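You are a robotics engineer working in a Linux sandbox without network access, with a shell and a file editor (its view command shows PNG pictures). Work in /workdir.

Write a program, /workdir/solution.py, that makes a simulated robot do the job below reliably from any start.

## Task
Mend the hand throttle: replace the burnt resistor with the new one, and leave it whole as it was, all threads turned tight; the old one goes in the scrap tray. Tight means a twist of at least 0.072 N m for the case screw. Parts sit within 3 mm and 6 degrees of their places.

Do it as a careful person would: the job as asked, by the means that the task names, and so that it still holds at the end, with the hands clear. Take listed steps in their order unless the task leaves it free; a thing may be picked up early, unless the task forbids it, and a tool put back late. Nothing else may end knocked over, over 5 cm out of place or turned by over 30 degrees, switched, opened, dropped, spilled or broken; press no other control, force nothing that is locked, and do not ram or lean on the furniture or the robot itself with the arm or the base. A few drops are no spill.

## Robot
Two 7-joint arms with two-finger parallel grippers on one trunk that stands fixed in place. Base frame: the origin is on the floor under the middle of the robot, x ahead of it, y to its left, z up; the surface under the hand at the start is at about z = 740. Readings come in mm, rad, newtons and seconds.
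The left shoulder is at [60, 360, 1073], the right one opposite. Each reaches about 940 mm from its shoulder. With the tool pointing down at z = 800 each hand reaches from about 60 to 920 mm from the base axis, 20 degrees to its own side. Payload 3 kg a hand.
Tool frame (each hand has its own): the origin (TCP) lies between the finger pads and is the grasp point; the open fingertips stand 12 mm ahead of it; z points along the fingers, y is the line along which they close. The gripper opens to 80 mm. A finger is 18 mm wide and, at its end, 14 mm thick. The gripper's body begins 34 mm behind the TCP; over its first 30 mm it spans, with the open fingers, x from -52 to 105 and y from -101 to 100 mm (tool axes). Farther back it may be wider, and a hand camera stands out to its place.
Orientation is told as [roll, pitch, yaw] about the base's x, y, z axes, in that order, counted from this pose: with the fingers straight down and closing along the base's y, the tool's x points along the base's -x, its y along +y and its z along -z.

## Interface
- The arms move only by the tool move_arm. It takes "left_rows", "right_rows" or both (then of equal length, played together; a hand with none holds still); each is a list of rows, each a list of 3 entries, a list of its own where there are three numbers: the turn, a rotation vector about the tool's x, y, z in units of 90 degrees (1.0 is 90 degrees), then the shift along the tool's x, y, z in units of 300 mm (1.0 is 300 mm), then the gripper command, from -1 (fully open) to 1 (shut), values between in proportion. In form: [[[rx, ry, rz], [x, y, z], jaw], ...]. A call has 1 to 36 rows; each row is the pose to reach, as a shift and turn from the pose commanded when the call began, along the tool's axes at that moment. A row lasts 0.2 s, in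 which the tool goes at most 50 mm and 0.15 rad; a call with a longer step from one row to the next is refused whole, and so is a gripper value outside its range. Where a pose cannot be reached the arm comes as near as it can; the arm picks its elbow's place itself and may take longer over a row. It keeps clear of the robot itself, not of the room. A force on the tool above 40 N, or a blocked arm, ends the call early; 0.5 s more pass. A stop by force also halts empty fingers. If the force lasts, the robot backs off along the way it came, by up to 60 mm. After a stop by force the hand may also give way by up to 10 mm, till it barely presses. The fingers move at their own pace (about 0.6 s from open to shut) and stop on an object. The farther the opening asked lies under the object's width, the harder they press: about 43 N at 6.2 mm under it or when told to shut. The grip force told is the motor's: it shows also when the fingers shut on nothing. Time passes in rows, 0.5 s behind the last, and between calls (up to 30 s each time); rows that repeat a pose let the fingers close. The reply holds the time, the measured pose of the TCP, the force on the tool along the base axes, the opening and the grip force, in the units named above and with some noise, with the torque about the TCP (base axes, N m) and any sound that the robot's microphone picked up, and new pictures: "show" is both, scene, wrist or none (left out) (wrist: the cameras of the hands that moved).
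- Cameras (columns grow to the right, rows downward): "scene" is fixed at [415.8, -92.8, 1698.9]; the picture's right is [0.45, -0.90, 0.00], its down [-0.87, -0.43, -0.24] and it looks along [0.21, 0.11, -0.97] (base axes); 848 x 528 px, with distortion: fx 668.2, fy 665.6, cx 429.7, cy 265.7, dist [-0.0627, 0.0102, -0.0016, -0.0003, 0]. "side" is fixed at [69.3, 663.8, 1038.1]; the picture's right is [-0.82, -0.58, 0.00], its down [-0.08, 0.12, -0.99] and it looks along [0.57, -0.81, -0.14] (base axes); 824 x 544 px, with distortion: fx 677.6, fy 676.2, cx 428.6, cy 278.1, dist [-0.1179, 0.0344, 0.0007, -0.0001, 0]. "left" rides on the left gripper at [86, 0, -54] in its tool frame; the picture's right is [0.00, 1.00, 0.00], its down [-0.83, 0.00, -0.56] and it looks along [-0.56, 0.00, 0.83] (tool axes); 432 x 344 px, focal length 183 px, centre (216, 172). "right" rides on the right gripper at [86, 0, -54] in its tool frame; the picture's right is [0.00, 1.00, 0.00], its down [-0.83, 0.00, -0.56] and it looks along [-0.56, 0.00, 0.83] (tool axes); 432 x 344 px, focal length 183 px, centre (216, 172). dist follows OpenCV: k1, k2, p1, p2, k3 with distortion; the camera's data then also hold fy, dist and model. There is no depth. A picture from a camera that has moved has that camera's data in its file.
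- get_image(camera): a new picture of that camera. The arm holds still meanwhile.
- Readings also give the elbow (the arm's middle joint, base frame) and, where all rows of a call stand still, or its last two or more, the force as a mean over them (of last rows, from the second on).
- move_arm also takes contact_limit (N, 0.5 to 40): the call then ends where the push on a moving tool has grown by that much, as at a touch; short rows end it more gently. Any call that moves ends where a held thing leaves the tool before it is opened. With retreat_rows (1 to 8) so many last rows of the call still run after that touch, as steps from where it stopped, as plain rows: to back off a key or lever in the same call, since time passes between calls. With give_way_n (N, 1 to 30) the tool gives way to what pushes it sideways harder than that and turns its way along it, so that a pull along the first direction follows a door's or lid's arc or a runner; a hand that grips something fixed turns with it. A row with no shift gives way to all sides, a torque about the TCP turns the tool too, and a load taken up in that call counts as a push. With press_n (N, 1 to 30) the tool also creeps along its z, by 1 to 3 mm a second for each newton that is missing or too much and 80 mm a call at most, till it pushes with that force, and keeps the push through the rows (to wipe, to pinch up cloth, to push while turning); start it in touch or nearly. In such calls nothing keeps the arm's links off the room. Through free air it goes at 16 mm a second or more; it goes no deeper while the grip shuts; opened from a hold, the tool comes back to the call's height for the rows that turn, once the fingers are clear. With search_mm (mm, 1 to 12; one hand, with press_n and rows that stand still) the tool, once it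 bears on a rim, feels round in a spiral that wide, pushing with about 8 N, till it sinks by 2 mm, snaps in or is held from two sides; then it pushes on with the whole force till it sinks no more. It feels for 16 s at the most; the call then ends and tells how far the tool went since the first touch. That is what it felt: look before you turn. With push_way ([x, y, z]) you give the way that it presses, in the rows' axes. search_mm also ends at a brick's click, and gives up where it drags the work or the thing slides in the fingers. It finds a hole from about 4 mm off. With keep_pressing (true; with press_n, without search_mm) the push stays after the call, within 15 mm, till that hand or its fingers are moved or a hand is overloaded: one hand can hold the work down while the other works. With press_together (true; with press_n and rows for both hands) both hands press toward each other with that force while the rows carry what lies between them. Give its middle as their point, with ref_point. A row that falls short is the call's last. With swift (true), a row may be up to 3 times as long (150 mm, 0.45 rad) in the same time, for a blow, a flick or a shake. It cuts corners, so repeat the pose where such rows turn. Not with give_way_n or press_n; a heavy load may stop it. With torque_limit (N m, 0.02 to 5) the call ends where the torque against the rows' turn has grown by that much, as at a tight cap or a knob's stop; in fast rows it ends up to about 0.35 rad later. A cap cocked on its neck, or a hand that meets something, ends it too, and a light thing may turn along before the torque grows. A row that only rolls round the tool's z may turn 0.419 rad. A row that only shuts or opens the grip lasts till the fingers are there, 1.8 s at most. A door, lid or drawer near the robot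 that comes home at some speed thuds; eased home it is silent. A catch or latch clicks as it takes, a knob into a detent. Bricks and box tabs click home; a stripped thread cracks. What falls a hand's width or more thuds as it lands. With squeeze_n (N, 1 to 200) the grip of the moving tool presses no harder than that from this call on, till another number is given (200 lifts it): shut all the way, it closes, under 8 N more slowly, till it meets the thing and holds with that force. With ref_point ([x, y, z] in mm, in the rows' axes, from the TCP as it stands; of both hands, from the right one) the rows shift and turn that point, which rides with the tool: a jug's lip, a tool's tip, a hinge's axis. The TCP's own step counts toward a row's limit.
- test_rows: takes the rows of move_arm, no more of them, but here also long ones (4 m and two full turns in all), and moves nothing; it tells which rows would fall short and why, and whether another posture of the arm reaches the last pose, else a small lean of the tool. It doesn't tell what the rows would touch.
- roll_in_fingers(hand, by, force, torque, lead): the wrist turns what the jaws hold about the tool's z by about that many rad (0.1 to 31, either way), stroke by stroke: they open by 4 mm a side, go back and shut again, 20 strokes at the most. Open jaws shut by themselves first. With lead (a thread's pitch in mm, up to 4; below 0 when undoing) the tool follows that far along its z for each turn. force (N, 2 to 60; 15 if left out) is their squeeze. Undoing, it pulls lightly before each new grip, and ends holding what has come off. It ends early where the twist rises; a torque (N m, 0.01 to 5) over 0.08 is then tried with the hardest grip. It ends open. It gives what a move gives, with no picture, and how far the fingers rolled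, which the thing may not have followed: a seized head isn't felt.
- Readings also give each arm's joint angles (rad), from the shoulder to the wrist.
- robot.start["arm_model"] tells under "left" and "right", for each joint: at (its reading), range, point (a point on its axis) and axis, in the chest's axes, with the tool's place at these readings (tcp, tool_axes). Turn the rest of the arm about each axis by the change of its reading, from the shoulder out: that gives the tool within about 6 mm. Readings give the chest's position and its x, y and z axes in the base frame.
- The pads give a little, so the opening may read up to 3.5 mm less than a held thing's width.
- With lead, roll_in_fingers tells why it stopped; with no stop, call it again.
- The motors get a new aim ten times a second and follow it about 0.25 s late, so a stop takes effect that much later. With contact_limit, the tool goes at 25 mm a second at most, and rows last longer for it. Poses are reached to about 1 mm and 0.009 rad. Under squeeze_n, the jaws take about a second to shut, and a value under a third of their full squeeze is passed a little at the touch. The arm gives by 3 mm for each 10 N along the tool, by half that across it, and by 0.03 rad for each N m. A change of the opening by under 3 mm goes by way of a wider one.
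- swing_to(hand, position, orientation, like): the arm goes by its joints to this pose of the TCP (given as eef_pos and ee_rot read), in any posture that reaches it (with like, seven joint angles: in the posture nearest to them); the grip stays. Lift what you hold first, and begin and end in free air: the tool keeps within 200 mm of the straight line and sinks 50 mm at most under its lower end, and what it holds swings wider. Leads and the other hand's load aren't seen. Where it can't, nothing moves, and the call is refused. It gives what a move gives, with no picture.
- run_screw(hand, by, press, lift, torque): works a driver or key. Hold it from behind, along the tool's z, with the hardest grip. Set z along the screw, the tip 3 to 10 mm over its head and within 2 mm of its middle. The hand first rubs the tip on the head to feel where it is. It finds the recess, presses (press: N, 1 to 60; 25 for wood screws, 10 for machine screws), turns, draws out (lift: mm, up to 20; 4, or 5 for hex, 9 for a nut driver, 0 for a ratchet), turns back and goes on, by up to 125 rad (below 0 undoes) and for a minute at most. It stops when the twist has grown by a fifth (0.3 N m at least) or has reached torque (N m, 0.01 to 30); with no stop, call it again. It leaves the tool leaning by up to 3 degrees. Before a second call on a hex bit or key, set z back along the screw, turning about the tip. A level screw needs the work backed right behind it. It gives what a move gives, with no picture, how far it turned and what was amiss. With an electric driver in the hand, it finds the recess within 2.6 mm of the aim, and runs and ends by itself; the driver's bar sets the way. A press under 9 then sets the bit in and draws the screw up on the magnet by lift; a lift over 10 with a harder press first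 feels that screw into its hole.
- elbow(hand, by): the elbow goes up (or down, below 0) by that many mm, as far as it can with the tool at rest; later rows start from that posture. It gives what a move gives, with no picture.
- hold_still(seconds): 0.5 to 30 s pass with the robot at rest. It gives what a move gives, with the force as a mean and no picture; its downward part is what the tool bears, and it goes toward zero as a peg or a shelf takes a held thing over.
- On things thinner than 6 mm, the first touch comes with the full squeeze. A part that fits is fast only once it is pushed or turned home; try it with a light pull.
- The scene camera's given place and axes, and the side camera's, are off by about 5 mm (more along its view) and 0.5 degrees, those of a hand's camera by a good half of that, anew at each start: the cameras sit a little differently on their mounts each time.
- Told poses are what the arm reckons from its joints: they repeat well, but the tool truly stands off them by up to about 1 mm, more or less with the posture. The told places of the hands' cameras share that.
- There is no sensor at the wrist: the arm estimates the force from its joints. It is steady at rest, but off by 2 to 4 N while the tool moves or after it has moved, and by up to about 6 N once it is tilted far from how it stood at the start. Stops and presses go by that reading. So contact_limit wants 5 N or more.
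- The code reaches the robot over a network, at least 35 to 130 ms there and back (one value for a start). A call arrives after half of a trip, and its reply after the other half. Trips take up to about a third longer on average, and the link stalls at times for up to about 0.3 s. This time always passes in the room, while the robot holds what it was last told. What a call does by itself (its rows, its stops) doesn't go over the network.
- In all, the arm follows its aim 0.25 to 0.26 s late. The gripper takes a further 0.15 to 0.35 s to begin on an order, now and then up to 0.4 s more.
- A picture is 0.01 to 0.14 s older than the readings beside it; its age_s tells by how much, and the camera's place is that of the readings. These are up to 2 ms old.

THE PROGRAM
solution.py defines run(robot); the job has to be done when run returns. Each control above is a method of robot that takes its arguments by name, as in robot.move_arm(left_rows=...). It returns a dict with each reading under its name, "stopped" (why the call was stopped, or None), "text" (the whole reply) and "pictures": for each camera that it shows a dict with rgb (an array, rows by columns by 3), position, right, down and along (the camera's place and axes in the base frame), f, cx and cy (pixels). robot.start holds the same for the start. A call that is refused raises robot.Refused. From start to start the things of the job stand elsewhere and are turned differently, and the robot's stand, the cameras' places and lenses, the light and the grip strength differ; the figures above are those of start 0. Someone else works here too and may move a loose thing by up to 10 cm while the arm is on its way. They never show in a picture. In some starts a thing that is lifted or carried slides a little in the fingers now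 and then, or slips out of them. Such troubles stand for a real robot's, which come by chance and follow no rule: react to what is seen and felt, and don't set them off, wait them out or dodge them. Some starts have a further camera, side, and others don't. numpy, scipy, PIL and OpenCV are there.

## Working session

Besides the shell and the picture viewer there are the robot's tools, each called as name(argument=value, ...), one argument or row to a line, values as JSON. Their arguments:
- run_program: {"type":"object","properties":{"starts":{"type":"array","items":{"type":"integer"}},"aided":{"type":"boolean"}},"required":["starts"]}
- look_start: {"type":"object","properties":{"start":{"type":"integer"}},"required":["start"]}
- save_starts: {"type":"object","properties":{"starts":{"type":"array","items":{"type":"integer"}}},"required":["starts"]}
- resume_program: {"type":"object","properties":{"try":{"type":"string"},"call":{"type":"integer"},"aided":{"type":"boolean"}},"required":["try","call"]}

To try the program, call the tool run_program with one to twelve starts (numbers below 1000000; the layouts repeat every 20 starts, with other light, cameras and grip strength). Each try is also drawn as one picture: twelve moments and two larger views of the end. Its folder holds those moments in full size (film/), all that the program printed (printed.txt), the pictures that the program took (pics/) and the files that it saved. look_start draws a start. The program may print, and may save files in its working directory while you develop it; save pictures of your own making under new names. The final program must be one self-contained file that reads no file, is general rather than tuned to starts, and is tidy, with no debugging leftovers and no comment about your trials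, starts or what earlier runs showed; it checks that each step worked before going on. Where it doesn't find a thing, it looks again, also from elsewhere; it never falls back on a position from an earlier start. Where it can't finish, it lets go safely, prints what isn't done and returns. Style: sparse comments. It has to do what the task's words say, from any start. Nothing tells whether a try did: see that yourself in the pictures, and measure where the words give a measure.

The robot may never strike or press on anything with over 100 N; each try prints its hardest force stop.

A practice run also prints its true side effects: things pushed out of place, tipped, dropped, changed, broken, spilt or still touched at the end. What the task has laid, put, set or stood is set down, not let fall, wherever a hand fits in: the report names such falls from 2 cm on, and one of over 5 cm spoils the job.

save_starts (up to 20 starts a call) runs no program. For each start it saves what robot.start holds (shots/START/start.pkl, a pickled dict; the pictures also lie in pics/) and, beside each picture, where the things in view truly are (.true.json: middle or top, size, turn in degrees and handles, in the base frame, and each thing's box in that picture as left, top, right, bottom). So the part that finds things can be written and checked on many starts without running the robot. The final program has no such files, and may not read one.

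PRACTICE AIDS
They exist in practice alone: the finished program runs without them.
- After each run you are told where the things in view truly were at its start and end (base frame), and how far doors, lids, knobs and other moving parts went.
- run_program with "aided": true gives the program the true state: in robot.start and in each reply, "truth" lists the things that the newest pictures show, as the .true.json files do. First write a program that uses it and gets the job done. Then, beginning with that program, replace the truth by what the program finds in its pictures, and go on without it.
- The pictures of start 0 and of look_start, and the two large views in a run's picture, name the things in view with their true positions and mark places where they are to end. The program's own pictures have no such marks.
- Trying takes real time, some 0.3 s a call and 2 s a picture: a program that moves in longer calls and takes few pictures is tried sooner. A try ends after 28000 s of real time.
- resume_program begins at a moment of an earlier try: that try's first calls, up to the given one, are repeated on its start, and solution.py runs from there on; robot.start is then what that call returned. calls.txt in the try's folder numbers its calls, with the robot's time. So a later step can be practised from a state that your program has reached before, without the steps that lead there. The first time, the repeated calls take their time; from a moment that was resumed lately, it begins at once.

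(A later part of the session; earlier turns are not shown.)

View /workdir/m0.png

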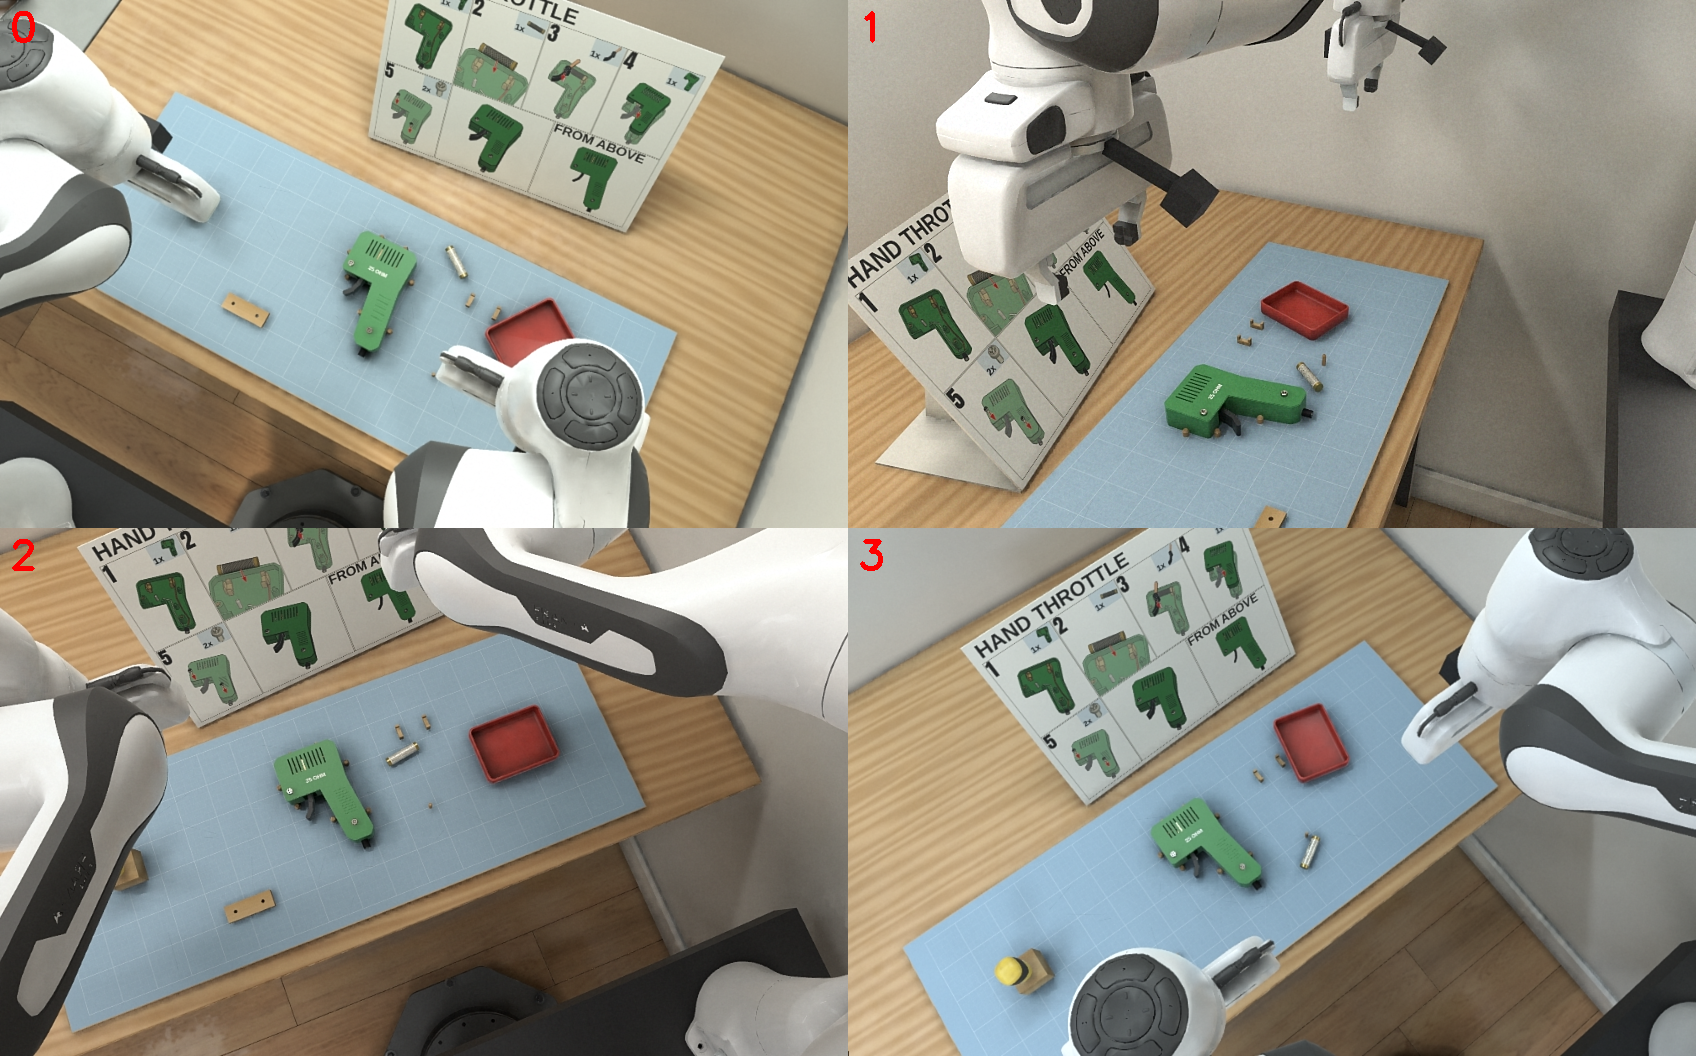

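```bash
cd /workdir; python3 -c "
import cv2,pickle,numpy as np
d=pickle.load(open('shots/3/start.pkl','rb'))
im=d['pictures']['scene']['rgb'][:,:,::-1]
a=cv2.resize(im[0:290,100:460],None,fx=4,fy=4,interpolation=cv2.INTER_CUBIC)
cv2.imwrite('z.png',a)
"
```

```text
(no output)
```

View /workdir/z.png

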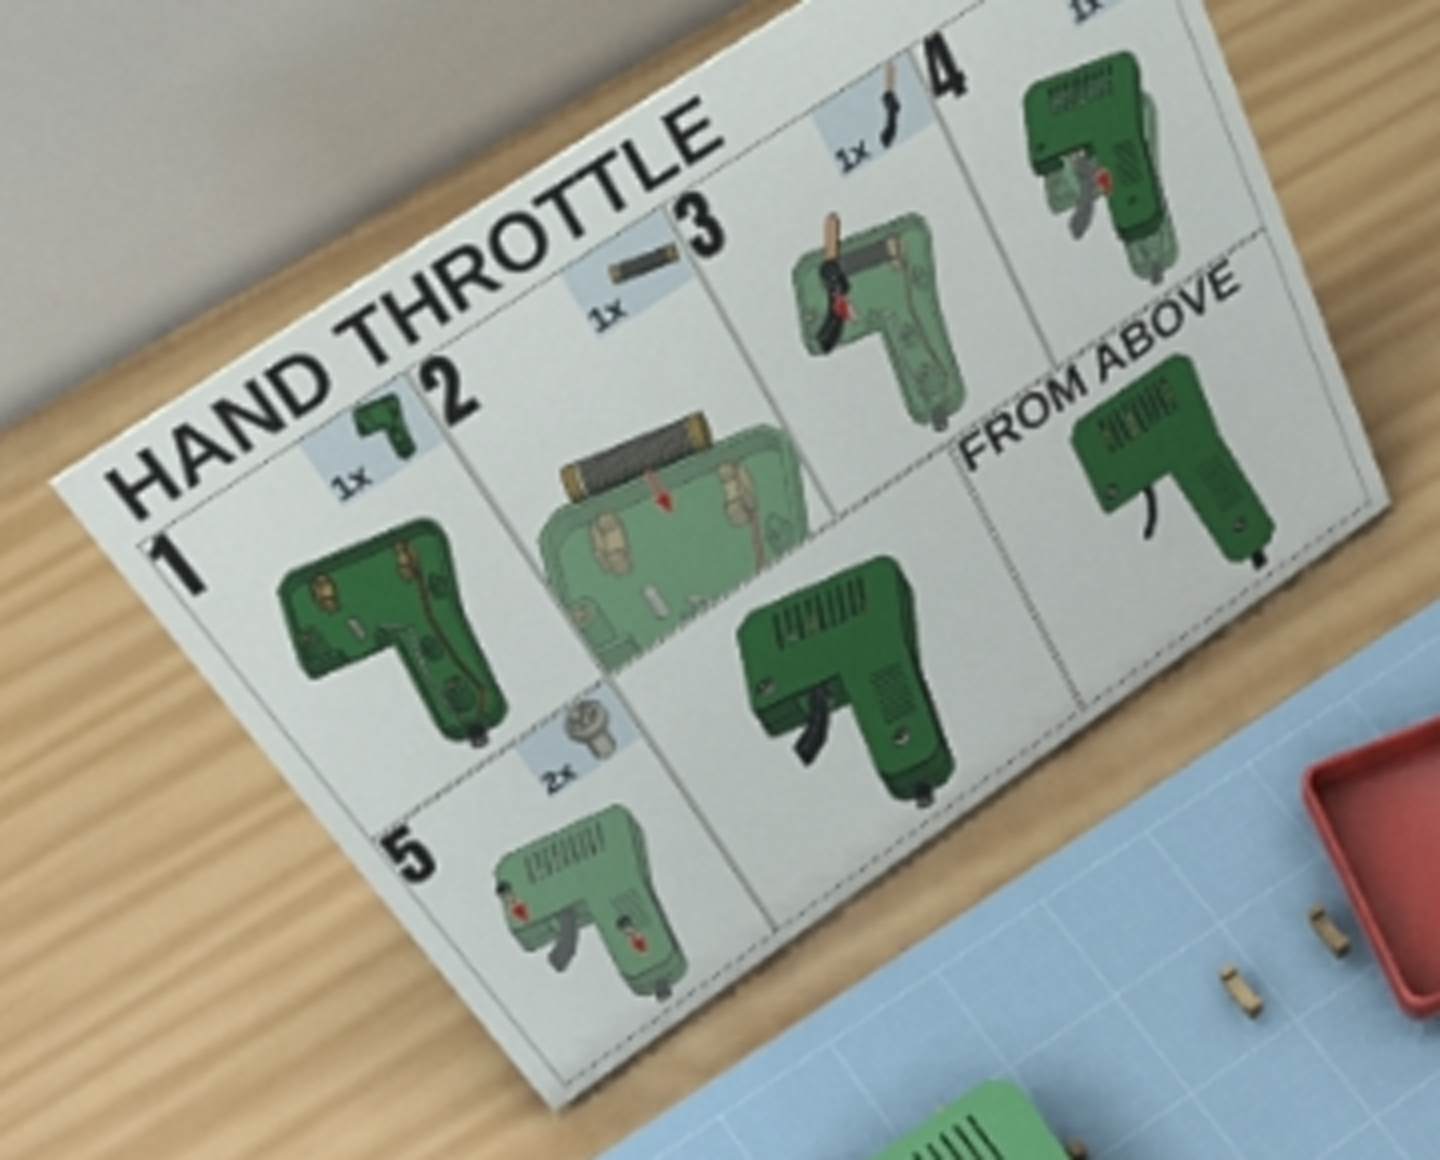

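View /workdir/m2.png

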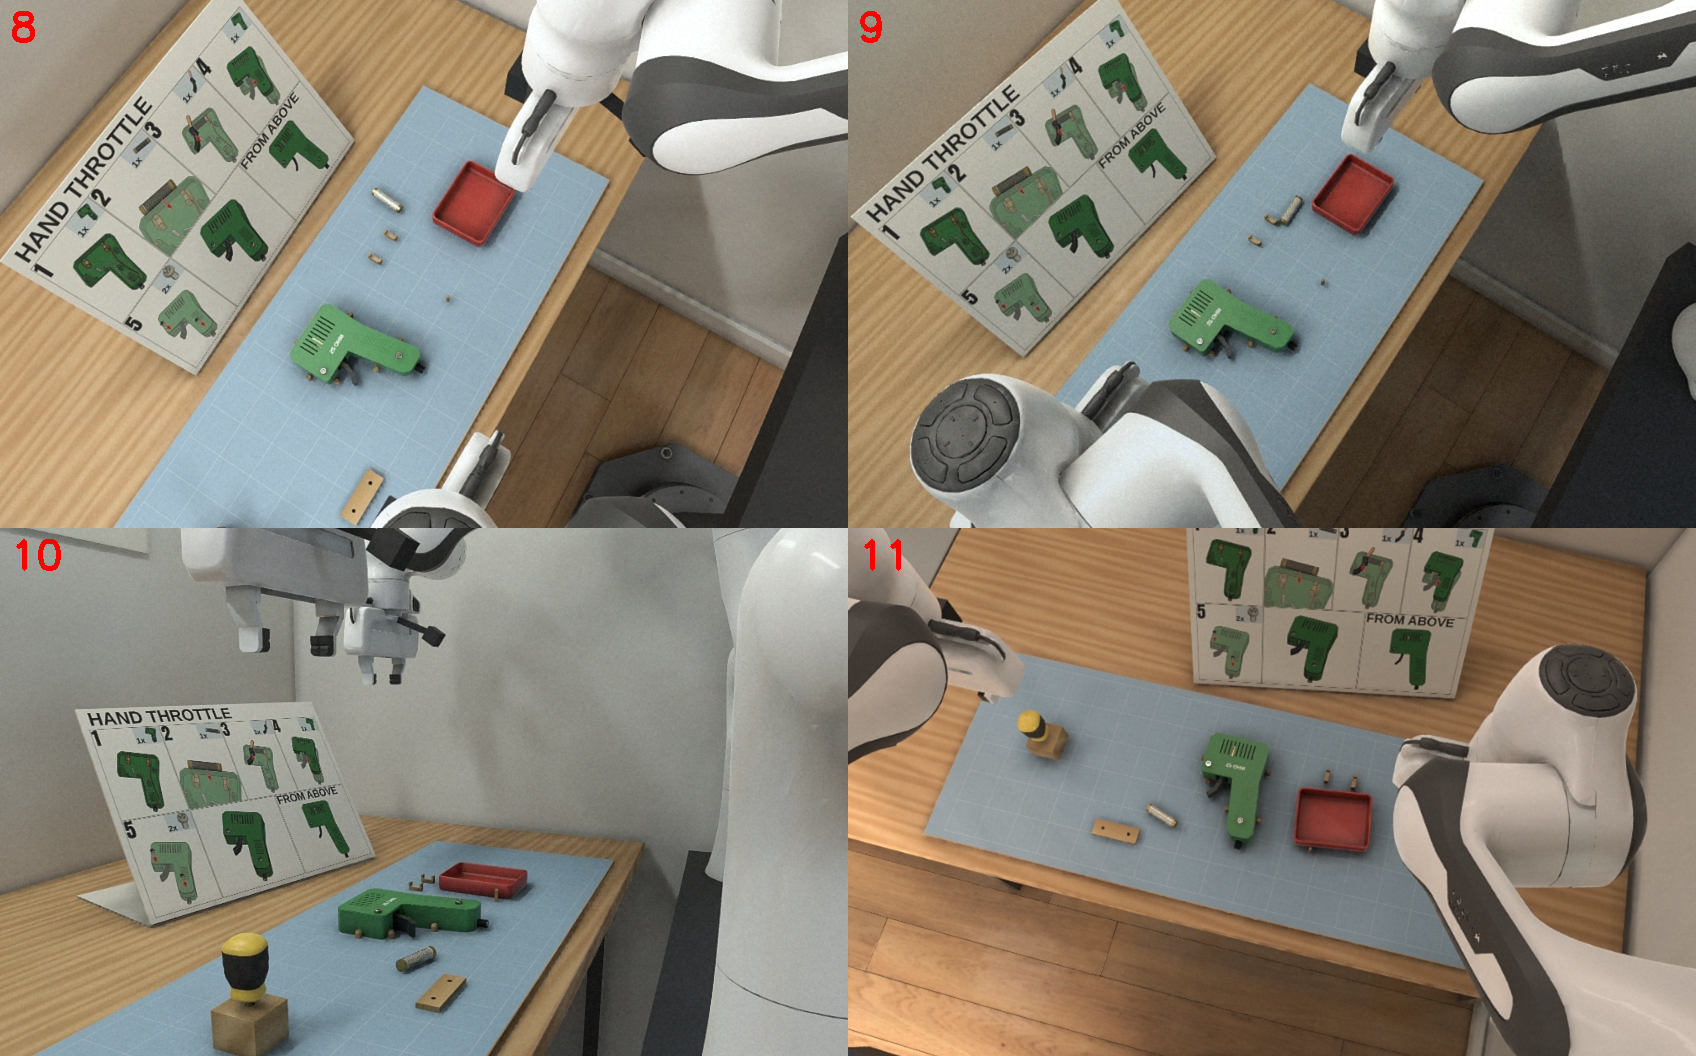

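```bash
mkdir -p /workdir/dev; cd /workdir/dev; cat > base.py <<'E'
import pickle, time
import numpy as np, cv2
from scipy.spatial.transform import Rotation as Rot
np.set_printoptions(precision=2, suppress=True, linewidth=160)
R0 = np.diag([-1.0, 1.0, -1.0])
def ori(yaw=0, pitch=0, roll=0):
    return Rot.from_euler('xyz', [roll, pitch, yaw], degrees=True).as_matrix() @ R0
class Arm:
    def __init__(s, robot, side, W):
        s.r, s.side, s.W = robot, side, W
        s.jaw = 1 - W['last'][side+'_opening']/40.
        if W['last'][side+'_grip_force'] > 2: s.jaw = 1
        s.jaw=float(np.clip(s.jaw,-1,1))
    def g(s, k): return np.array(s.W['last'][s.side+'_'+k])
    @property
    def p(s): return s.g('eef_pos')
    @property
    def R(s): return Rot.from_euler('xyz', s.g('ee_rot')).as_matrix() @ R0
    def rep(s, tag=''):
        L=s.W['last']
        print(tag, s.side, 't',L['clock'],'p', s.p, 'rot', np.degrees(s.g('ee_rot')), 'F', s.g('force'), 'T', s.g('ft_torque')*1000, 'op', s.g('opening'), 'gf', s.g('grip_force'), 'stop', L['stopped'])
        ex=[l for l in L['text'].split('\n') if not l.startswith(('clock','left_','right_','chest'))]
        if ex: print('    >>', ex)
    def rows(s, rows, **kw):
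        s.W['last'] = s.r.move_arm(**{s.side+'_rows': rows}, **kw)
        return s.W['last']
    def go(s, p=None, R=None, jaw=None, step=40, hold=0, rstep=0.14, **kw):
        p0, Ra = s.p, s.R
        p = p0 if p is None else np.array(p, float)
        R = Ra if R is None else R
        if jaw is not None: s.jaw = jaw
        d = Ra.T @ (p - p0); w = Rot.from_matrix(Ra.T @ R).as_rotvec()
        n = int(max(1, np.ceil(np.linalg.norm(d)/step), np.ceil(np.linalg.norm(w)/rstep)))
        if n + hold > 36:
            s.go(p0+(p-p0)/2, Ra @ Rot.from_rotvec(w/2).as_matrix(), None, step, 0, rstep, **kw)
            if s.W['last']['stopped']: return s.W['last']
            return s.go(p, R, None, step, hold, rstep, **kw)
        rows = [[(w*min(i,n)/n/(np.pi/2)).tolist(), (d*min(i,n)/n/300).tolist(), float(s.jaw)] for i in range(1, n+1+hold)]
        return s.rows(rows, **kw)
    def rel(s, d, **kw):
        return s.go(s.p+np.array(d,float), **kw)
    def grip(s, mm, **kw):
        s.jaw = float(np.clip(1 - mm/40., -1, 1))
        return s.rows([[[0,0,0],[0,0,0],s.jaw]], **kw)
    def do(s, name, **kw):
        s.W['last'] = getattr(s.r, name)(hand=s.side, **kw)
        return s.W['last']
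    def snap(s, name, cam=None):
        cam = cam or s.side
        r = s.r.get_image(camera=cam)
        pic = r['pictures'][cam]
        if s.side+'_eef_pos' in r: s.W['last'] = r
        pickle.dump(dict(pic=pic, p=s.p, R=s.R, op=s.g('opening'), truth=r.get('truth')), open(name+'.pkl', 'wb'))
        cv2.imwrite(name+'.png', pic['rgb'][:, :, ::-1])
        return r
def setup(robot):
    W = {'last': robot.start}
    return Arm(robot, 'left', W), Arm(robot, 'right', W), W
def truth(r):
    for t in r.get('truth') or []: print('   T', t)
E
cat > e1.py <<'E'
def run(robot):
    L, R, W = setup(robot)
    print(robot.start.get('truth'))
    R.go([480,-250,985], ori(0), hold=1); R.rep()
    L.go([560,70,900], ori(0), hold=1); L.rep()
    r=L.snap('a0'); print(r.keys()); print(r['text']); truth(r)
    L.go([600,70,830], ori(0,0), hold=1); L.rep(); L.snap('a1')
    L.go([650,70,850], ori(0,34), hold=1); L.rep(); L.snap('a2')
    L.go([600,70,830], ori(0,34), hold=1); L.rep(); L.snap('a3')
    L.go([560,70,830], ori(90,0), hold=1); L.rep(); L.snap('a4')
    L.go([560,70,830], ori(-90,0), hold=1); L.rep(); L.snap('a5')
    L.go([560,90,800], ori(-90,0), hold=1); L.rep(); L.snap('a6')
    L.go([560,200,900], ori(0,0), hold=1); L.rep(); L.snap('a7')
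    L.go([560,371,900], ori(0,0), hold=1); L.rep(); L.snap('a8')
    L.go([559,371,830], ori(0,0), hold=1); L.rep(); L.snap('a9')
    L.go([559,371,900], ori(0,0), hold=1); L.rep()
    L.go([450,225,790], ori(0,0), hold=1); L.rep(); L.snap('a10')
    L.go([450,300,950], ori(0,0), hold=1); L.rep()
    R.go([600,-60,830], ori(0,0), hold=1); R.rep(); R.snap('a11')
    R.go([500,-60,800], ori(0,0), hold=1); R.rep(); R.snap('a12')
E
cat > mk.sh <<'E'
#!/bin/bash
cd /workdir/dev; cat "$@" > ../solution.py; python3 -m py_compile ../solution.py
E
chmod +x mk.sh; ./mk.sh base.py e1.py
```

```text
(no output)
```

run_program(
  starts=[0],
  aided=true,
)

```text
start 0: the program ran to its end; ended at 31 s after 29 calls; force stops 0; side effects: none; picture: runs/002_start0/film.png
truly, at the start (base frame, mm): new resistor middle [652.0, -21.0, 752.0], turned -127.0 degrees; wiper trigger middle [575.0, 91.0, 760.0], turned -90.0 degrees; throttle cover middle [555.0, 70.0, 767.0], turned -90.0 degrees; case screw middle [577.0, 111.0, 771.0], turned -90.0 degrees; case screw middle [503.0, 42.0, 771.0], turned -90.0 degrees; burnt resistor middle [611.0, 75.0, 760.0], turned -90.0 degrees; scrap tray inside top [596.0, -167.0, 750.0], turned -37.0 degrees; stubby screwdriver middle [559.0, 371.0, 794.0], turned 76.0 degrees; scrap tray middle [596.0, -167.0, 757.0], turned -37.0 degrees; throttle work board middle [540.0, 75.0, 760.0], turned -90.0 degrees; throttle case middle [549.0, 70.0, 757.0], turned -90.0 degrees
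truly, at the end (base frame, mm): new resistor middle [652.0, -21.0, 752.0], turned -127.0 degrees; wiper trigger middle [575.0, 91.0, 760.0], turned -90.0 degrees; throttle cover middle [555.0, 70.0, 767.0], turned -90.0 degrees; case screw middle [577.0, 111.0, 771.0], turned -90.0 degrees; case screw middle [503.0, 42.0, 771.0], turned -90.0 degrees; burnt resistor middle [611.0, 75.0, 760.0], turned -90.0 degrees; scrap tray inside top [596.0, -167.0, 750.0], turned -37.0 degrees; throttle case middle [549.0, 70.0, 757.0], turned -90.0 degrees; scrap tray middle [596.0, -167.0, 757.0], turned -37.0 degrees; throttle work board middle [540.0, 75.0, 760.0], turned -90.0 degrees; stubby screwdriver middle [559.0, 371.0, 794.0], turned 76.0 degrees; throttle leaflet middle [887.0, -9.0, 873.0], turned -85.0 degrees
ol's z of: [4.538, -1.745]"]
 left t 11.4 p [559.8  69.5 829.7] rot [-0.29 -0.4  90.13] F [0.7 0.9 0.3] T [-160.  110.   10.] op 79.9 gf 0.0 stop None
    >> ["left joints allow a turn about the tool's z of: [6.283, -0.524]"]
 left t 13.4 p [560.5  69.4 829.8] rot [  0.    -0.11 132.12] F [ 0.9  0.4 -0.1] T [  0.  50. 170.] op 79.9 gf 0.1 stop None
    >> ['left hand out of reach, approached as far as the arm can: row 6 (row 6: joint 7 at its end (1 is at the shoulder); short by 0.0 mm and 0.087 rad)', "left joints allow a turn about the tool's z of: [6.283, 0.0]"]
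 left t 14.3 p [560.   70.1 829.8] rot [  0.    -0.17 132.58] F [ 0.6 -0.1 -0.2] T [-80. -20.  50.] op 79.9 gf 0.0 stop None
    >> ['left hand out of reach, approached as far as the arm can: row 1 (row 1: joint 7 at its end (1 is at the shoulder); short by 2.0 mm and 0.122 rad)', "left joints allow a turn about the tool's z of: [5.76, 0.0]"]
 left t 18.6 p [559.8 199.9 900.2] rot [-0.11  0.   -0.11] F [0.8 0.7 1.1] T [-160.   60.   80.] op 79.9 gf 0.1 stop None
    >> ["left joints allow a turn about the tool's z of: [3.665, -2.443]"]
 left t 20.6 p [559.8 370.4 900.9] rot [ 0.4  -0.17 -0.11] F [ 1.   1.1 -0.8] T [-200.  110.  110.] op 79.9 gf 0.1 stop None
    >> ["left joints allow a turn about the tool's z of: [3.316, -2.793]"]
 left t 21.9 p [558.8 371.4 829.9] rot [-0.29  0.11 -0.11] F [0.2 1.4 0.6] T [-110.  -10.   30.] op 79.9 gf 0.0 stop None
    >> ["left joints allow a turn about the tool's z of: [2.793, -2.793]"]
 left t 23.2 p [559.3 369.9 899.6] rot [ 0.29 -0.23  0.4 ] F [1.7 0.2 0.3] T [-50. 100. 150.] op 79.9 gf 0.0 stop None
    >> ["left joints allow a turn about the tool's z of: [3.316, -2.793]"]
 left t 25.2 p [449.  226.2 791.1] rot [ 0.    0.23 -0.11] F [ 1.9  1.8 -1. ] T [-160.  100.  -50.] op 79.9 gf 0.1 stop None
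    >> ["left joints allow a turn about the tool's z of: [2.967, -2.618]"]
 left t 27.1 p [449.9 299.7 950.2] rot [-0.11  0.   -0.11] F [ 0.1  0.  -0.4] T [  0. -90.  80.] op 79.9 gf 0.1 stop None
    >> ["left joints allow a turn about the tool's z of: [3.665, -2.793]"]
 right t 29.3 p [599.6 -61.1 829.5] rot [0.11 0.11 0.11] F [ 0.6 -0.4  0.8] T [   0. -120. -230.] op 79.9 gf 0.0 stop None
    >> ["right joints allow a turn about the tool's z of: [2.094, -4.712]"]
 right t 30.8 p [501.  -59.5 800.6] rot [0.11 0.   0.11] F [ 0.   1.7 -0.1] T [-160.  -70. -260.] op 79.9 gf 0.1 stop None
    >> ["right joints allow a turn about the tool's z of: [2.094, -4.887]"]
```

```bash
cd /workdir; ls runs/002_start0; head -c 3500 runs/002_start0/printed.txt; cat > dev/mo.py <<'E'
import sys, cv2, numpy as np
# usage: mo.py out scale cols files...
out, sc, cols = sys.argv[1], float(sys.argv[2]), int(sys.argv[3])
ims=[]
for f in sys.argv[4:]:
    crop=None
    if ':' in f:
        f,c=f.split(':'); crop=[int(v) for v in c.split(',')]
    im=cv2.imread(f)
    if crop: im=im[crop[1]:crop[3],crop[0]:crop[2]]
    im=cv2.resize(im,None,fx=sc,fy=sc,interpolation=cv2.INTER_CUBIC if sc>1 else cv2.INTER_AREA)
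    cv2.putText(im,f.split('/')[-1][:-4],(5,18),0,0.6,(0,0,255),2); ims.append(im)
h=max(i.shape[0] for i in ims); w=max(i.shape[1] for i in ims)
ims=[cv2.copyMakeBorder(i,0,h-i.shape[0],0,w-i.shape[1],0) for i in ims]
while len(ims)%cols: ims.append(np.zeros_like(ims[0]))
cv2.imwrite(out,np.vstack([np.hstack(ims[i:i+cols]) for i in range(0,len(ims),cols)]))
E
cd runs/002_start0; python3 ../../dev/mo.py /workdir/z.png 1.5 3 a{1,2,3,4,9,10,11,12,8}.png
```

```text
a0.pkl
a0.png
a1.pkl
a1.png
a10.pkl
a10.png
a11.pkl
a11.png
a12.pkl
a12.png
a2.pkl
a2.png
a3.pkl
a3.png
a4.pkl
a4.png
a5.pkl
a5.png
a6.pkl
a6.png
a7.pkl
a7.png
a8.pkl
a8.png
a9.pkl
a9.png
calls.txt
film
film.png
pics
printed.txt
solution.py
[{'name': 'new resistor', 'centre': [652.0, -21.0, 752.0], 'size': [50.0, 13.0, 13.0], 'yaw': -127.0, 'tilt': 0, 'foot_top_z': [746.0, 759.0]}, {'name': 'wiper trigger', 'centre': [575.0, 91.0, 760.0], 'size': [27.0, 83.0, 22.0], 'yaw': -90.0, 'tilt': 2, 'foot_top_z': [748.0, 773.0]}, {'name': 'throttle cover', 'centre': [555.0, 70.0, 767.0], 'size': [101.0, 152.0, 16.0], 'yaw': -90.0, 'tilt': 0, 'foot_top_z': [759.0, 775.0]}, {'name': 'case screw', 'centre': [577.0, 111.0, 771.0], 'size': [9.0, 9.0, 16.0], 'yaw': -90.0, 'tilt': 0, 'foot_top_z': [763.0, 779.0]}, {'name': 'case screw', 'centre': [503.0, 42.0, 771.0], 'size': [9.0, 9.0, 16.0], 'yaw': -90.0, 'tilt': 0, 'foot_top_z': [763.0, 779.0]}, {'name': 'burnt resistor', 'centre': [611.0, 75.0, 760.0], 'size': [50.0, 13.0, 13.0], 'yaw': -90.0, 'tilt': 0, 'foot_top_z': [753.0, 766.0]}, {'name': 'scrap tray inside', 'top': [596.0, -167.0, 750.0], 'size': [100.0, 76.0], 'yaw': -37.0}, {'name': 'stubby screwdriver', 'centre': [559.0, 371.0, 794.0], 'size': [95.0, 36.0, 33.0], 'yaw': 76.0, 'tilt': 87, 'foot_top_z': [745.0, 843.0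], 'handles': [[558.0, 369.0, 820.0]]}, {'name': 'scrap tray', 'centre': [596.0, -167.0, 757.0], 'size': [110.0, 85.0, 22.0], 'yaw': -37.0, 'tilt': 0, 'foot_top_z': [746.0, 768.0]}, {'name': 'throttle work board', 'centre': [540.0, 75.0, 760.0], 'size': [860.0, 330.0, 40.0], 'yaw': -90.0, 'tilt': 0, 'foot_top_z': [740.0, 780.0]}, {'name': 'throttle case', 'centre': [549.0, 70.0, 757.0], 'size': [101.0, 164.0, 23.0], 'yaw': -90.0, 'tilt': 0, 'foot_top_z': [746.0, 769.0]}]
 right t 1.2 p [ 479.7 -249.5  985. ] rot [0.17 0.   0.11] F [-0.1  0.5  1.3] T [  40.  -20. -250.] op 79.9 gf 0.1 stop None
    >> ["right joints allow a turn about the tool's z of: [1.92, -4.014]"]
 left t 3.4 p [559.9  70.  899.7] rot [0.11 0.   0.  ] F [-0.8  0.1  0.6] T [ -70. -170.   10.] op 79.9 gf 0.1 stop None
    >> ["left joints allow a turn about the tool's z of: [4.712, -1.571]"]
dict_keys(['stopped', 'text', 'taken', 'truth', 'pictures'])
taken
   T {'name': 'new resistor', 'centre': [652.0, -21.0, 752.0], 'size': [50.0, 13.0, 13.0], 'yaw': -127.0, 'tilt': 0, 'foot_top_z': [746.0, 759.0]}
   T {'name': 'wiper trigger', 'centre': [575.0, 91.0, 760.0], 'size': [27.0, 83.0, 22.0], 'yaw': -90.0, 'tilt': 2, 'foot_top_z': [748.0, 773.0]}
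   T {'name': 'throttle cover', 'centre': [555.0, 70.0, 767.0], 'size': [101.0, 152.0, 16.0], 'yaw': -90.0, 'tilt': 0, 'foot_top_z': [759.0, 775.0]}
   T {'name': 'case screw', 'centre': [577.0, 111.0, 771.0], 'size': [9.0, 9.0, 16.0], 'yaw': -90.0, 'tilt': 0, 'foot_top_z': [763.0, 779.0]}
   T {'name': 'case screw', 'centre': [503.0, 42.0, 771.0], 'size': [9.0, 9.0, 16.0], 'yaw': -90.0, 'tilt': 0, 'foot_top_z': [763.0, 779.0]}
   T {'name': 'burnt resistor', 'centre': [611.0, 75.0, 760.0], 'size': [50.0, 13.0, 13.0], 'yaw': -90.0, 'tilt': 0, 'foot_top_z': [753.0, 766.0]}
   T {'name': 'scrap tray inside', 'top': [596.0, -167.0, 750.0], 'size': [100.0, 76.0], 'yaw': -37.0}
   T {'name': 'throttle case', 'centre': [549.0, 70.0, 757.0], 'size': [101.0, 164.0, 23.0], 'yaw': -90.0, 'tilt': 0, 'foot_top_z': [746.0, 769.0]}
   T {'name': 'throttle work board', 'centre': [540.0, 75.0, 760.0], 'size': [860.0, 330.0, 40.0], 'yaw': -90.0, 'tilt': 0, 'foot_top_z': [740.0, 780.0]}
   T {'name': 'scrap tray', 'centre': [596.0, -167.0, 757.0], 'size': [110.0, 85.0, 22.0], 'yaw': -37.0, 'tilt': 0, 'foot_top_z': [746.0, 768.0]}
   T {'name': 'stubby screwdriver', 'centre': 
```

View /workdir/z.png

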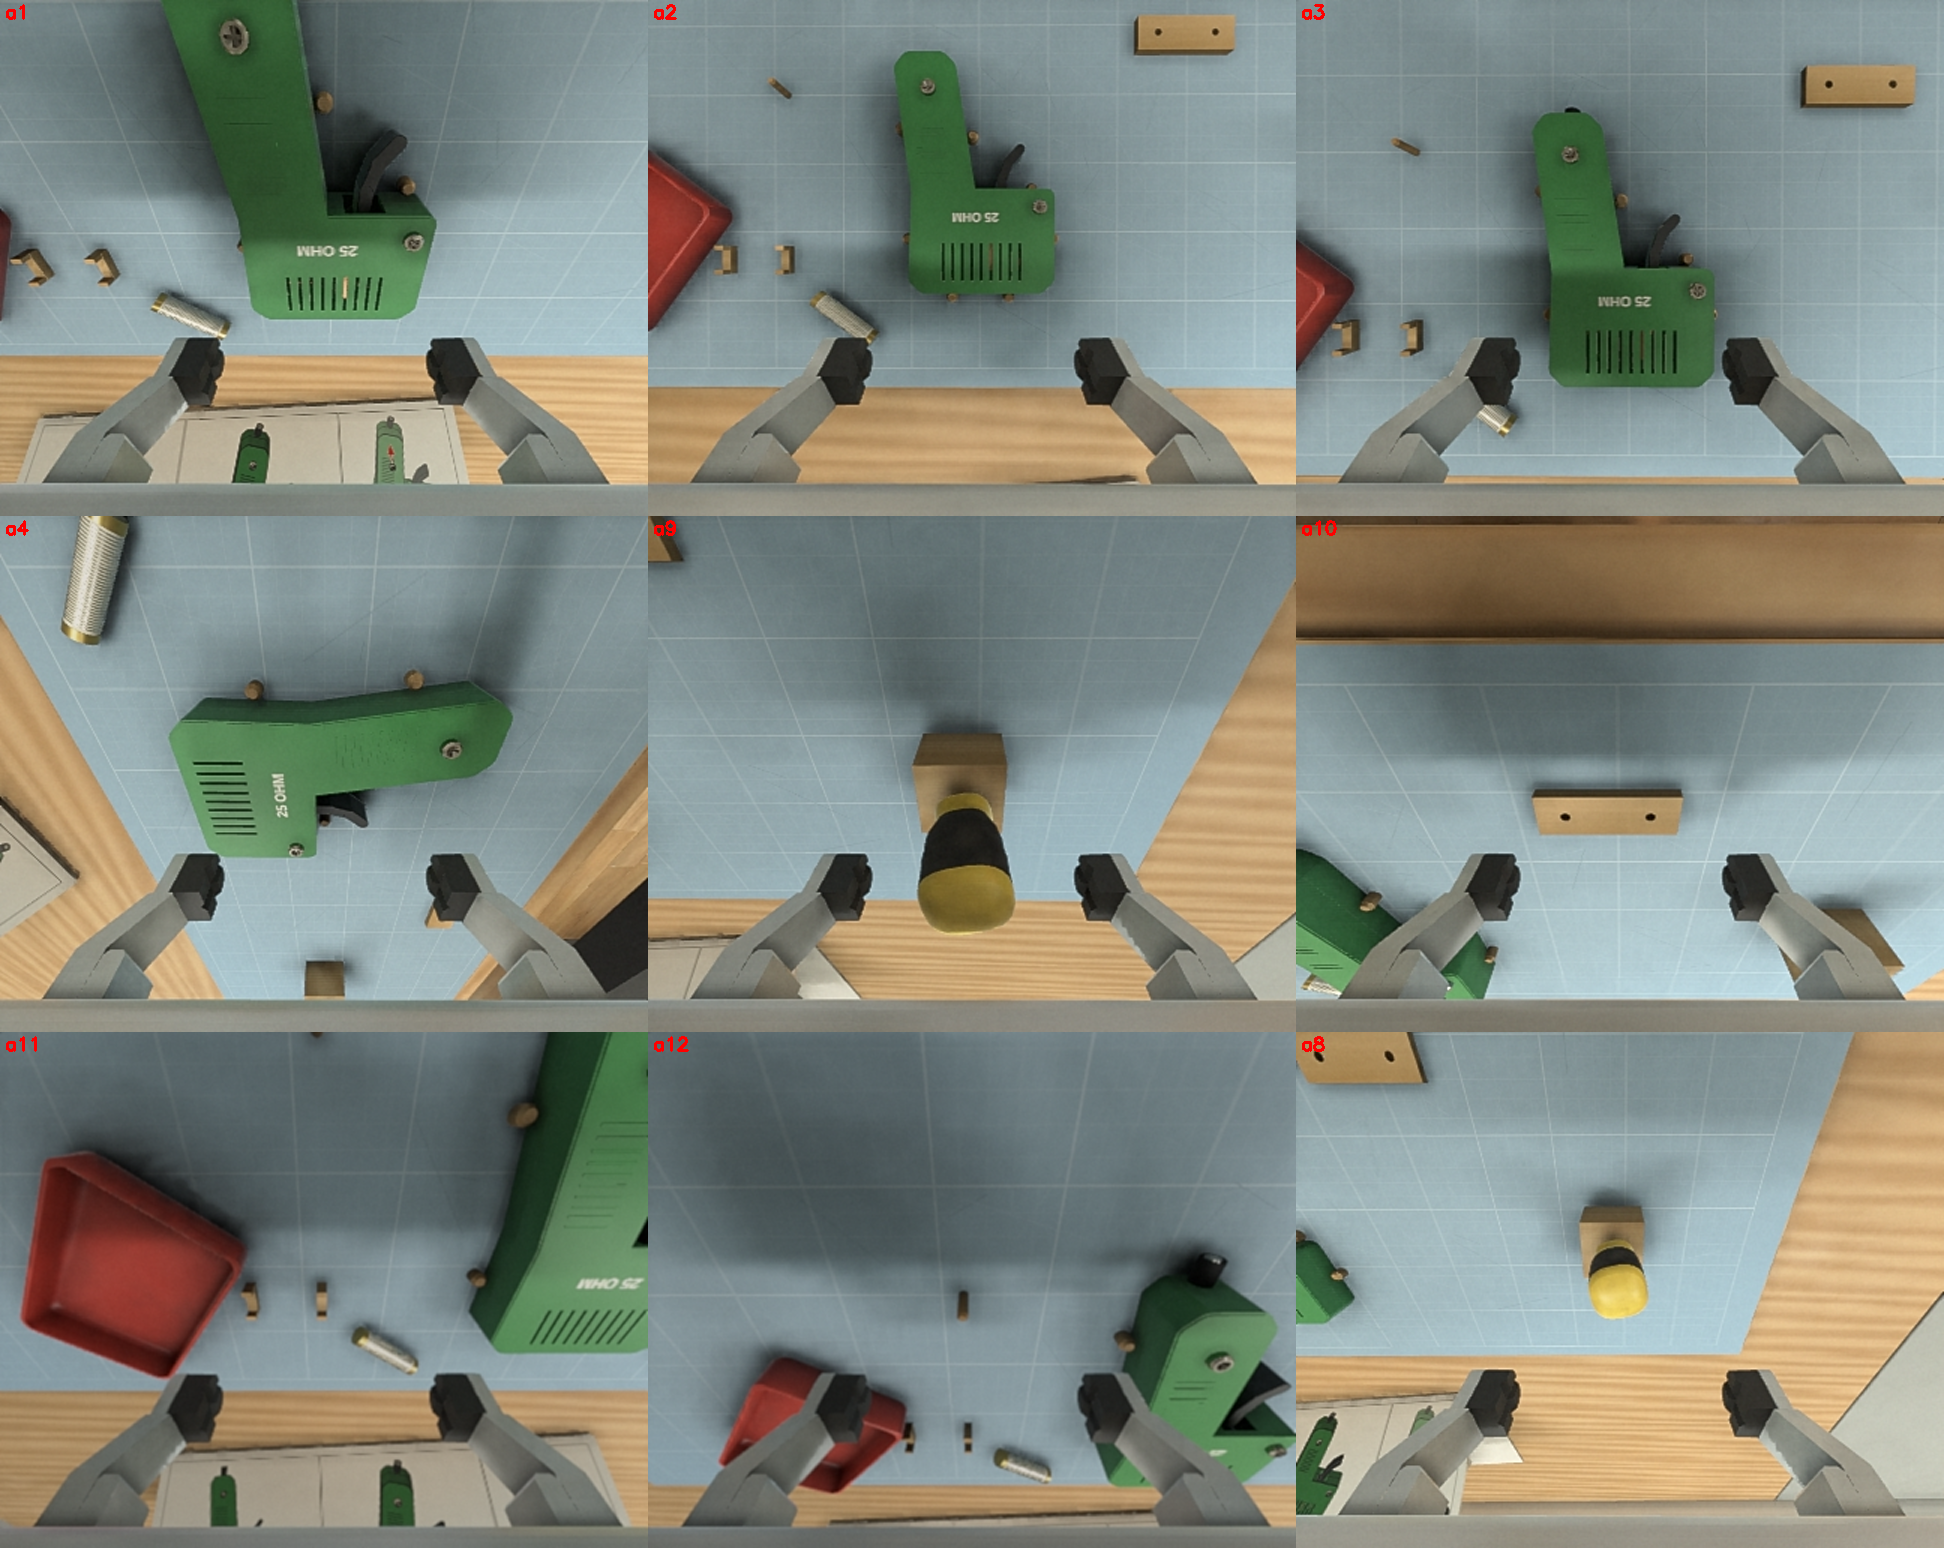

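```bash
cd /workdir/dev; sed -i "s/ex=\[l for l in L\['text'\].split('\\\\n') if not l.startswith(('clock','left_','right_','chest'))\]/ex=[l for l in L['text'].split('\\\\n') if not l.startswith(('clock','left_','right_','chest','left joints','right joints'))]/" base.py; grep -n "ex=" base.py; cat >> base.py <<'E'
def tr(r, *names):
    for t in r.get('truth') or []:
        if any(n in t['name'] for n in names): print('   T', t['name'], t.get('centre'), 'yaw', t['yaw'], 'tilt', t.get('tilt'), t.get('foot_top_z'), t.get('handles',''))
E
cat > e2.py <<'E'
def run(robot):
    L, R, W = setup(robot)
    R.go([480,-250,985], ori(0), hold=1)
    L.go([558,369,880], ori(0), jaw=-0.4, hold=1); L.rep()
    L.go([558,369,820], ori(0), hold=1); L.go([558,369,820], ori(0), hold=1); L.rep(); L.snap('b0')
    L.grip(0, squeeze_n=200); L.rep(); tr(L.snap('b1'),'driver')
    L.rel([0,0,60], step=10, hold=1); L.rep(); tr(L.snap('b2'),'driver')
    L.go([503,42,880], ori(0), hold=1); L.rep(); tr(L.snap('b3'),'driver')
    R.go([503,-60,820], ori(90,0), hold=1); R.rep(); R.snap('b4')
    L.go([503,42,860], ori(0), hold=1); L.go([503,42,860], ori(0), hold=1);L.rep(); tr(L.snap('b5'),'driver'); R.snap('b6'); L.snap('b7','side')
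E
./mk.sh base.py e2.py
```

```text
22:        ex=[l for l in L['text'].split('\n') if not l.startswith(('clock','left_','right_','chest','left joints','right joints'))]
```

```bash
cd /workdir/dev; sed -i 's/R.go(\[503,-60,820\], ori(90,0), hold=1)/R.go([503,-130,810], ori(90,0,25), hold=1)/' e2.py; python3 - <<'E'
exec(open('base.py').read())
print(ori(90,0,25)); print(ori(90,-25,0))
E
```

```text
[[-0.   -0.91 -0.42]
 [-1.    0.    0.  ]
 [ 0.    0.42 -0.91]]
[[-0.   -1.    0.  ]
 [-0.91  0.    0.42]
 [-0.42  0.   -0.91]]
```

```bash
cd /workdir/dev; sed -i 's/R.go(\[503,-130,810\], ori(90,0,25), hold=1)/R.go([503,-60,790], ori(90,-35,0), hold=1)/' e2.py; sed -i 's/R.go(\[480,-250,985\], ori(0), hold=1)/R.go([503,-200,900], ori(90,-35), hold=1)/' e2.py; ./mk.sh base.py e2.py
```

```text
(no output)
```

run_program(
  starts=[0],
  aided=true,
)

```text
start 0: the program ran to its end; ended at 20 s after 18 calls; force stops 0; side effects: grip driver is still touched; picture: runs/003_start0/film.png
truly, at the start (base frame, mm): new resistor middle [652.0, -21.0, 752.0], turned -127.0 degrees; wiper trigger middle [575.0, 91.0, 760.0], turned -90.0 degrees; throttle cover middle [555.0, 70.0, 767.0], turned -90.0 degrees; case screw middle [577.0, 111.0, 771.0], turned -90.0 degrees; case screw middle [503.0, 42.0, 771.0], turned -90.0 degrees; burnt resistor middle [611.0, 75.0, 760.0], turned -90.0 degrees; scrap tray inside top [596.0, -167.0, 750.0], turned -37.0 degrees; stubby screwdriver middle [559.0, 371.0, 794.0], turned 76.0 degrees; scrap tray middle [596.0, -167.0, 757.0], turned -37.0 degrees; throttle work board middle [540.0, 75.0, 760.0], turned -90.0 degrees; throttle case middle [549.0, 70.0, 757.0], turned -90.0 degrees
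truly, at the end (base frame, mm): new resistor middle [652.0, -21.0, 752.0], turned -127.0 degrees; wiper trigger middle [575.0, 91.0, 760.0], turned -90.0 degrees; throttle cover middle [555.0, 70.0, 767.0], turned -90.0 degrees; case screw middle [577.0, 111.0, 771.0], turned -90.0 degrees; case screw middle [503.0, 42.0, 771.0], turned -90.0 degrees; burnt resistor middle [611.0, 75.0, 760.0], turned -90.0 degrees; stubby screwdriver middle [504.0, 44.0, 834.0], turned 75.0 degrees; throttle case middle [549.0, 70.0, 757.0], turned -90.0 degrees; throttle work board middle [540.0, 75.0, 760.0], turned -90.0 degrees; scrap tray middle [596.0, -167.0, 757.0], turned -37.0 degrees; throttle leaflet middle [887.0, -9.0, 873.0], turned -85.0 degrees
 left t 4.8 p [557.7 369.  879.5] rot [0. 0. 0.] F [-0.4  0.4  0.6] T [ -30. -150.   40.] op 56.0 gf 0.1 stop None
 left t 7.0 p [557.4 369.7 820.2] rot [0. 0. 0.] F [ 0.2  0.6 -1. ] T [-140.  -80.  -10.] op 56.0 gf 0.0 stop None
 left t 8.8 p [557.4 369.6 820.3] rot [0. 0. 0.] F [ 0.7  0.  -0.9] T [-50.  10.  20.] op 31.1 gf 42.4 stop None
   T stubby screwdriver [558.0, 371.0, 794.0] yaw 72.0 tilt 87 [745.0, 842.0] [[558.0, 369.0, 820.0]]
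 left t 10.9 p [557.9 369.8 880.6] rot [0. 0. 0.] F [ 1.9  0.6 -1.3] T [-150.   80.   80.] op 31.1 gf 43.2 stop None
   T stubby screwdriver [559.0, 371.0, 854.0] yaw 73.0 tilt 87 [806.0, 903.0] [[559.0, 370.0, 880.0]]
 left t 13.7 p [503.1  41.  879.7] rot [-0.11  0.    0.  ] F [ 0.6  0.6 -0.7] T [-10. -10. 130.] op 31.1 gf 42.7 stop None
   T stubby screwdriver [504.0, 43.0, 854.0] yaw 74.0 tilt 87 [805.0, 902.0] [[504.0, 41.0, 879.0]]
 right t 17.1 p [502.2 -59.6 789.2] rot [ -0.11 -35.18  90.07] F [ 1.3 -0.1  2.3] T [-150. -260. -160.] op 79.9 gf 0.0 stop None
 left t 19.2 p [503.   42.1 860.1] rot [0. 0. 0.] F [ 1.1  0.7 -0.1] T [-50. 140. 140.] op 30.9 gf 43.0 stop None
   T stubby screwdriver [504.0, 44.0, 834.0] yaw 75.0 tilt 87 [785.0, 882.0] [[503.0, 42.0, 860.0]]
```

```bash
cd /workdir/runs/003_start0; cat calls.txt | cut -c1-150 | tail -12; python3 ../../dev/mo.py /workdir/z.png 2 2 b0.png b1.png b5.png b6.png
```

```text
7 8.9 s get_image
8 10.9 s move_arm
9 11.0 s get_image
10 13.7 s move_arm
11 13.7 s get_image
12 17.1 s move_arm
13 17.2 s get_image
14 18.2 s move_arm
15 19.2 s move_arm
16 19.3 s get_image
17 19.4 s get_image
18 19.5 s get_image
```

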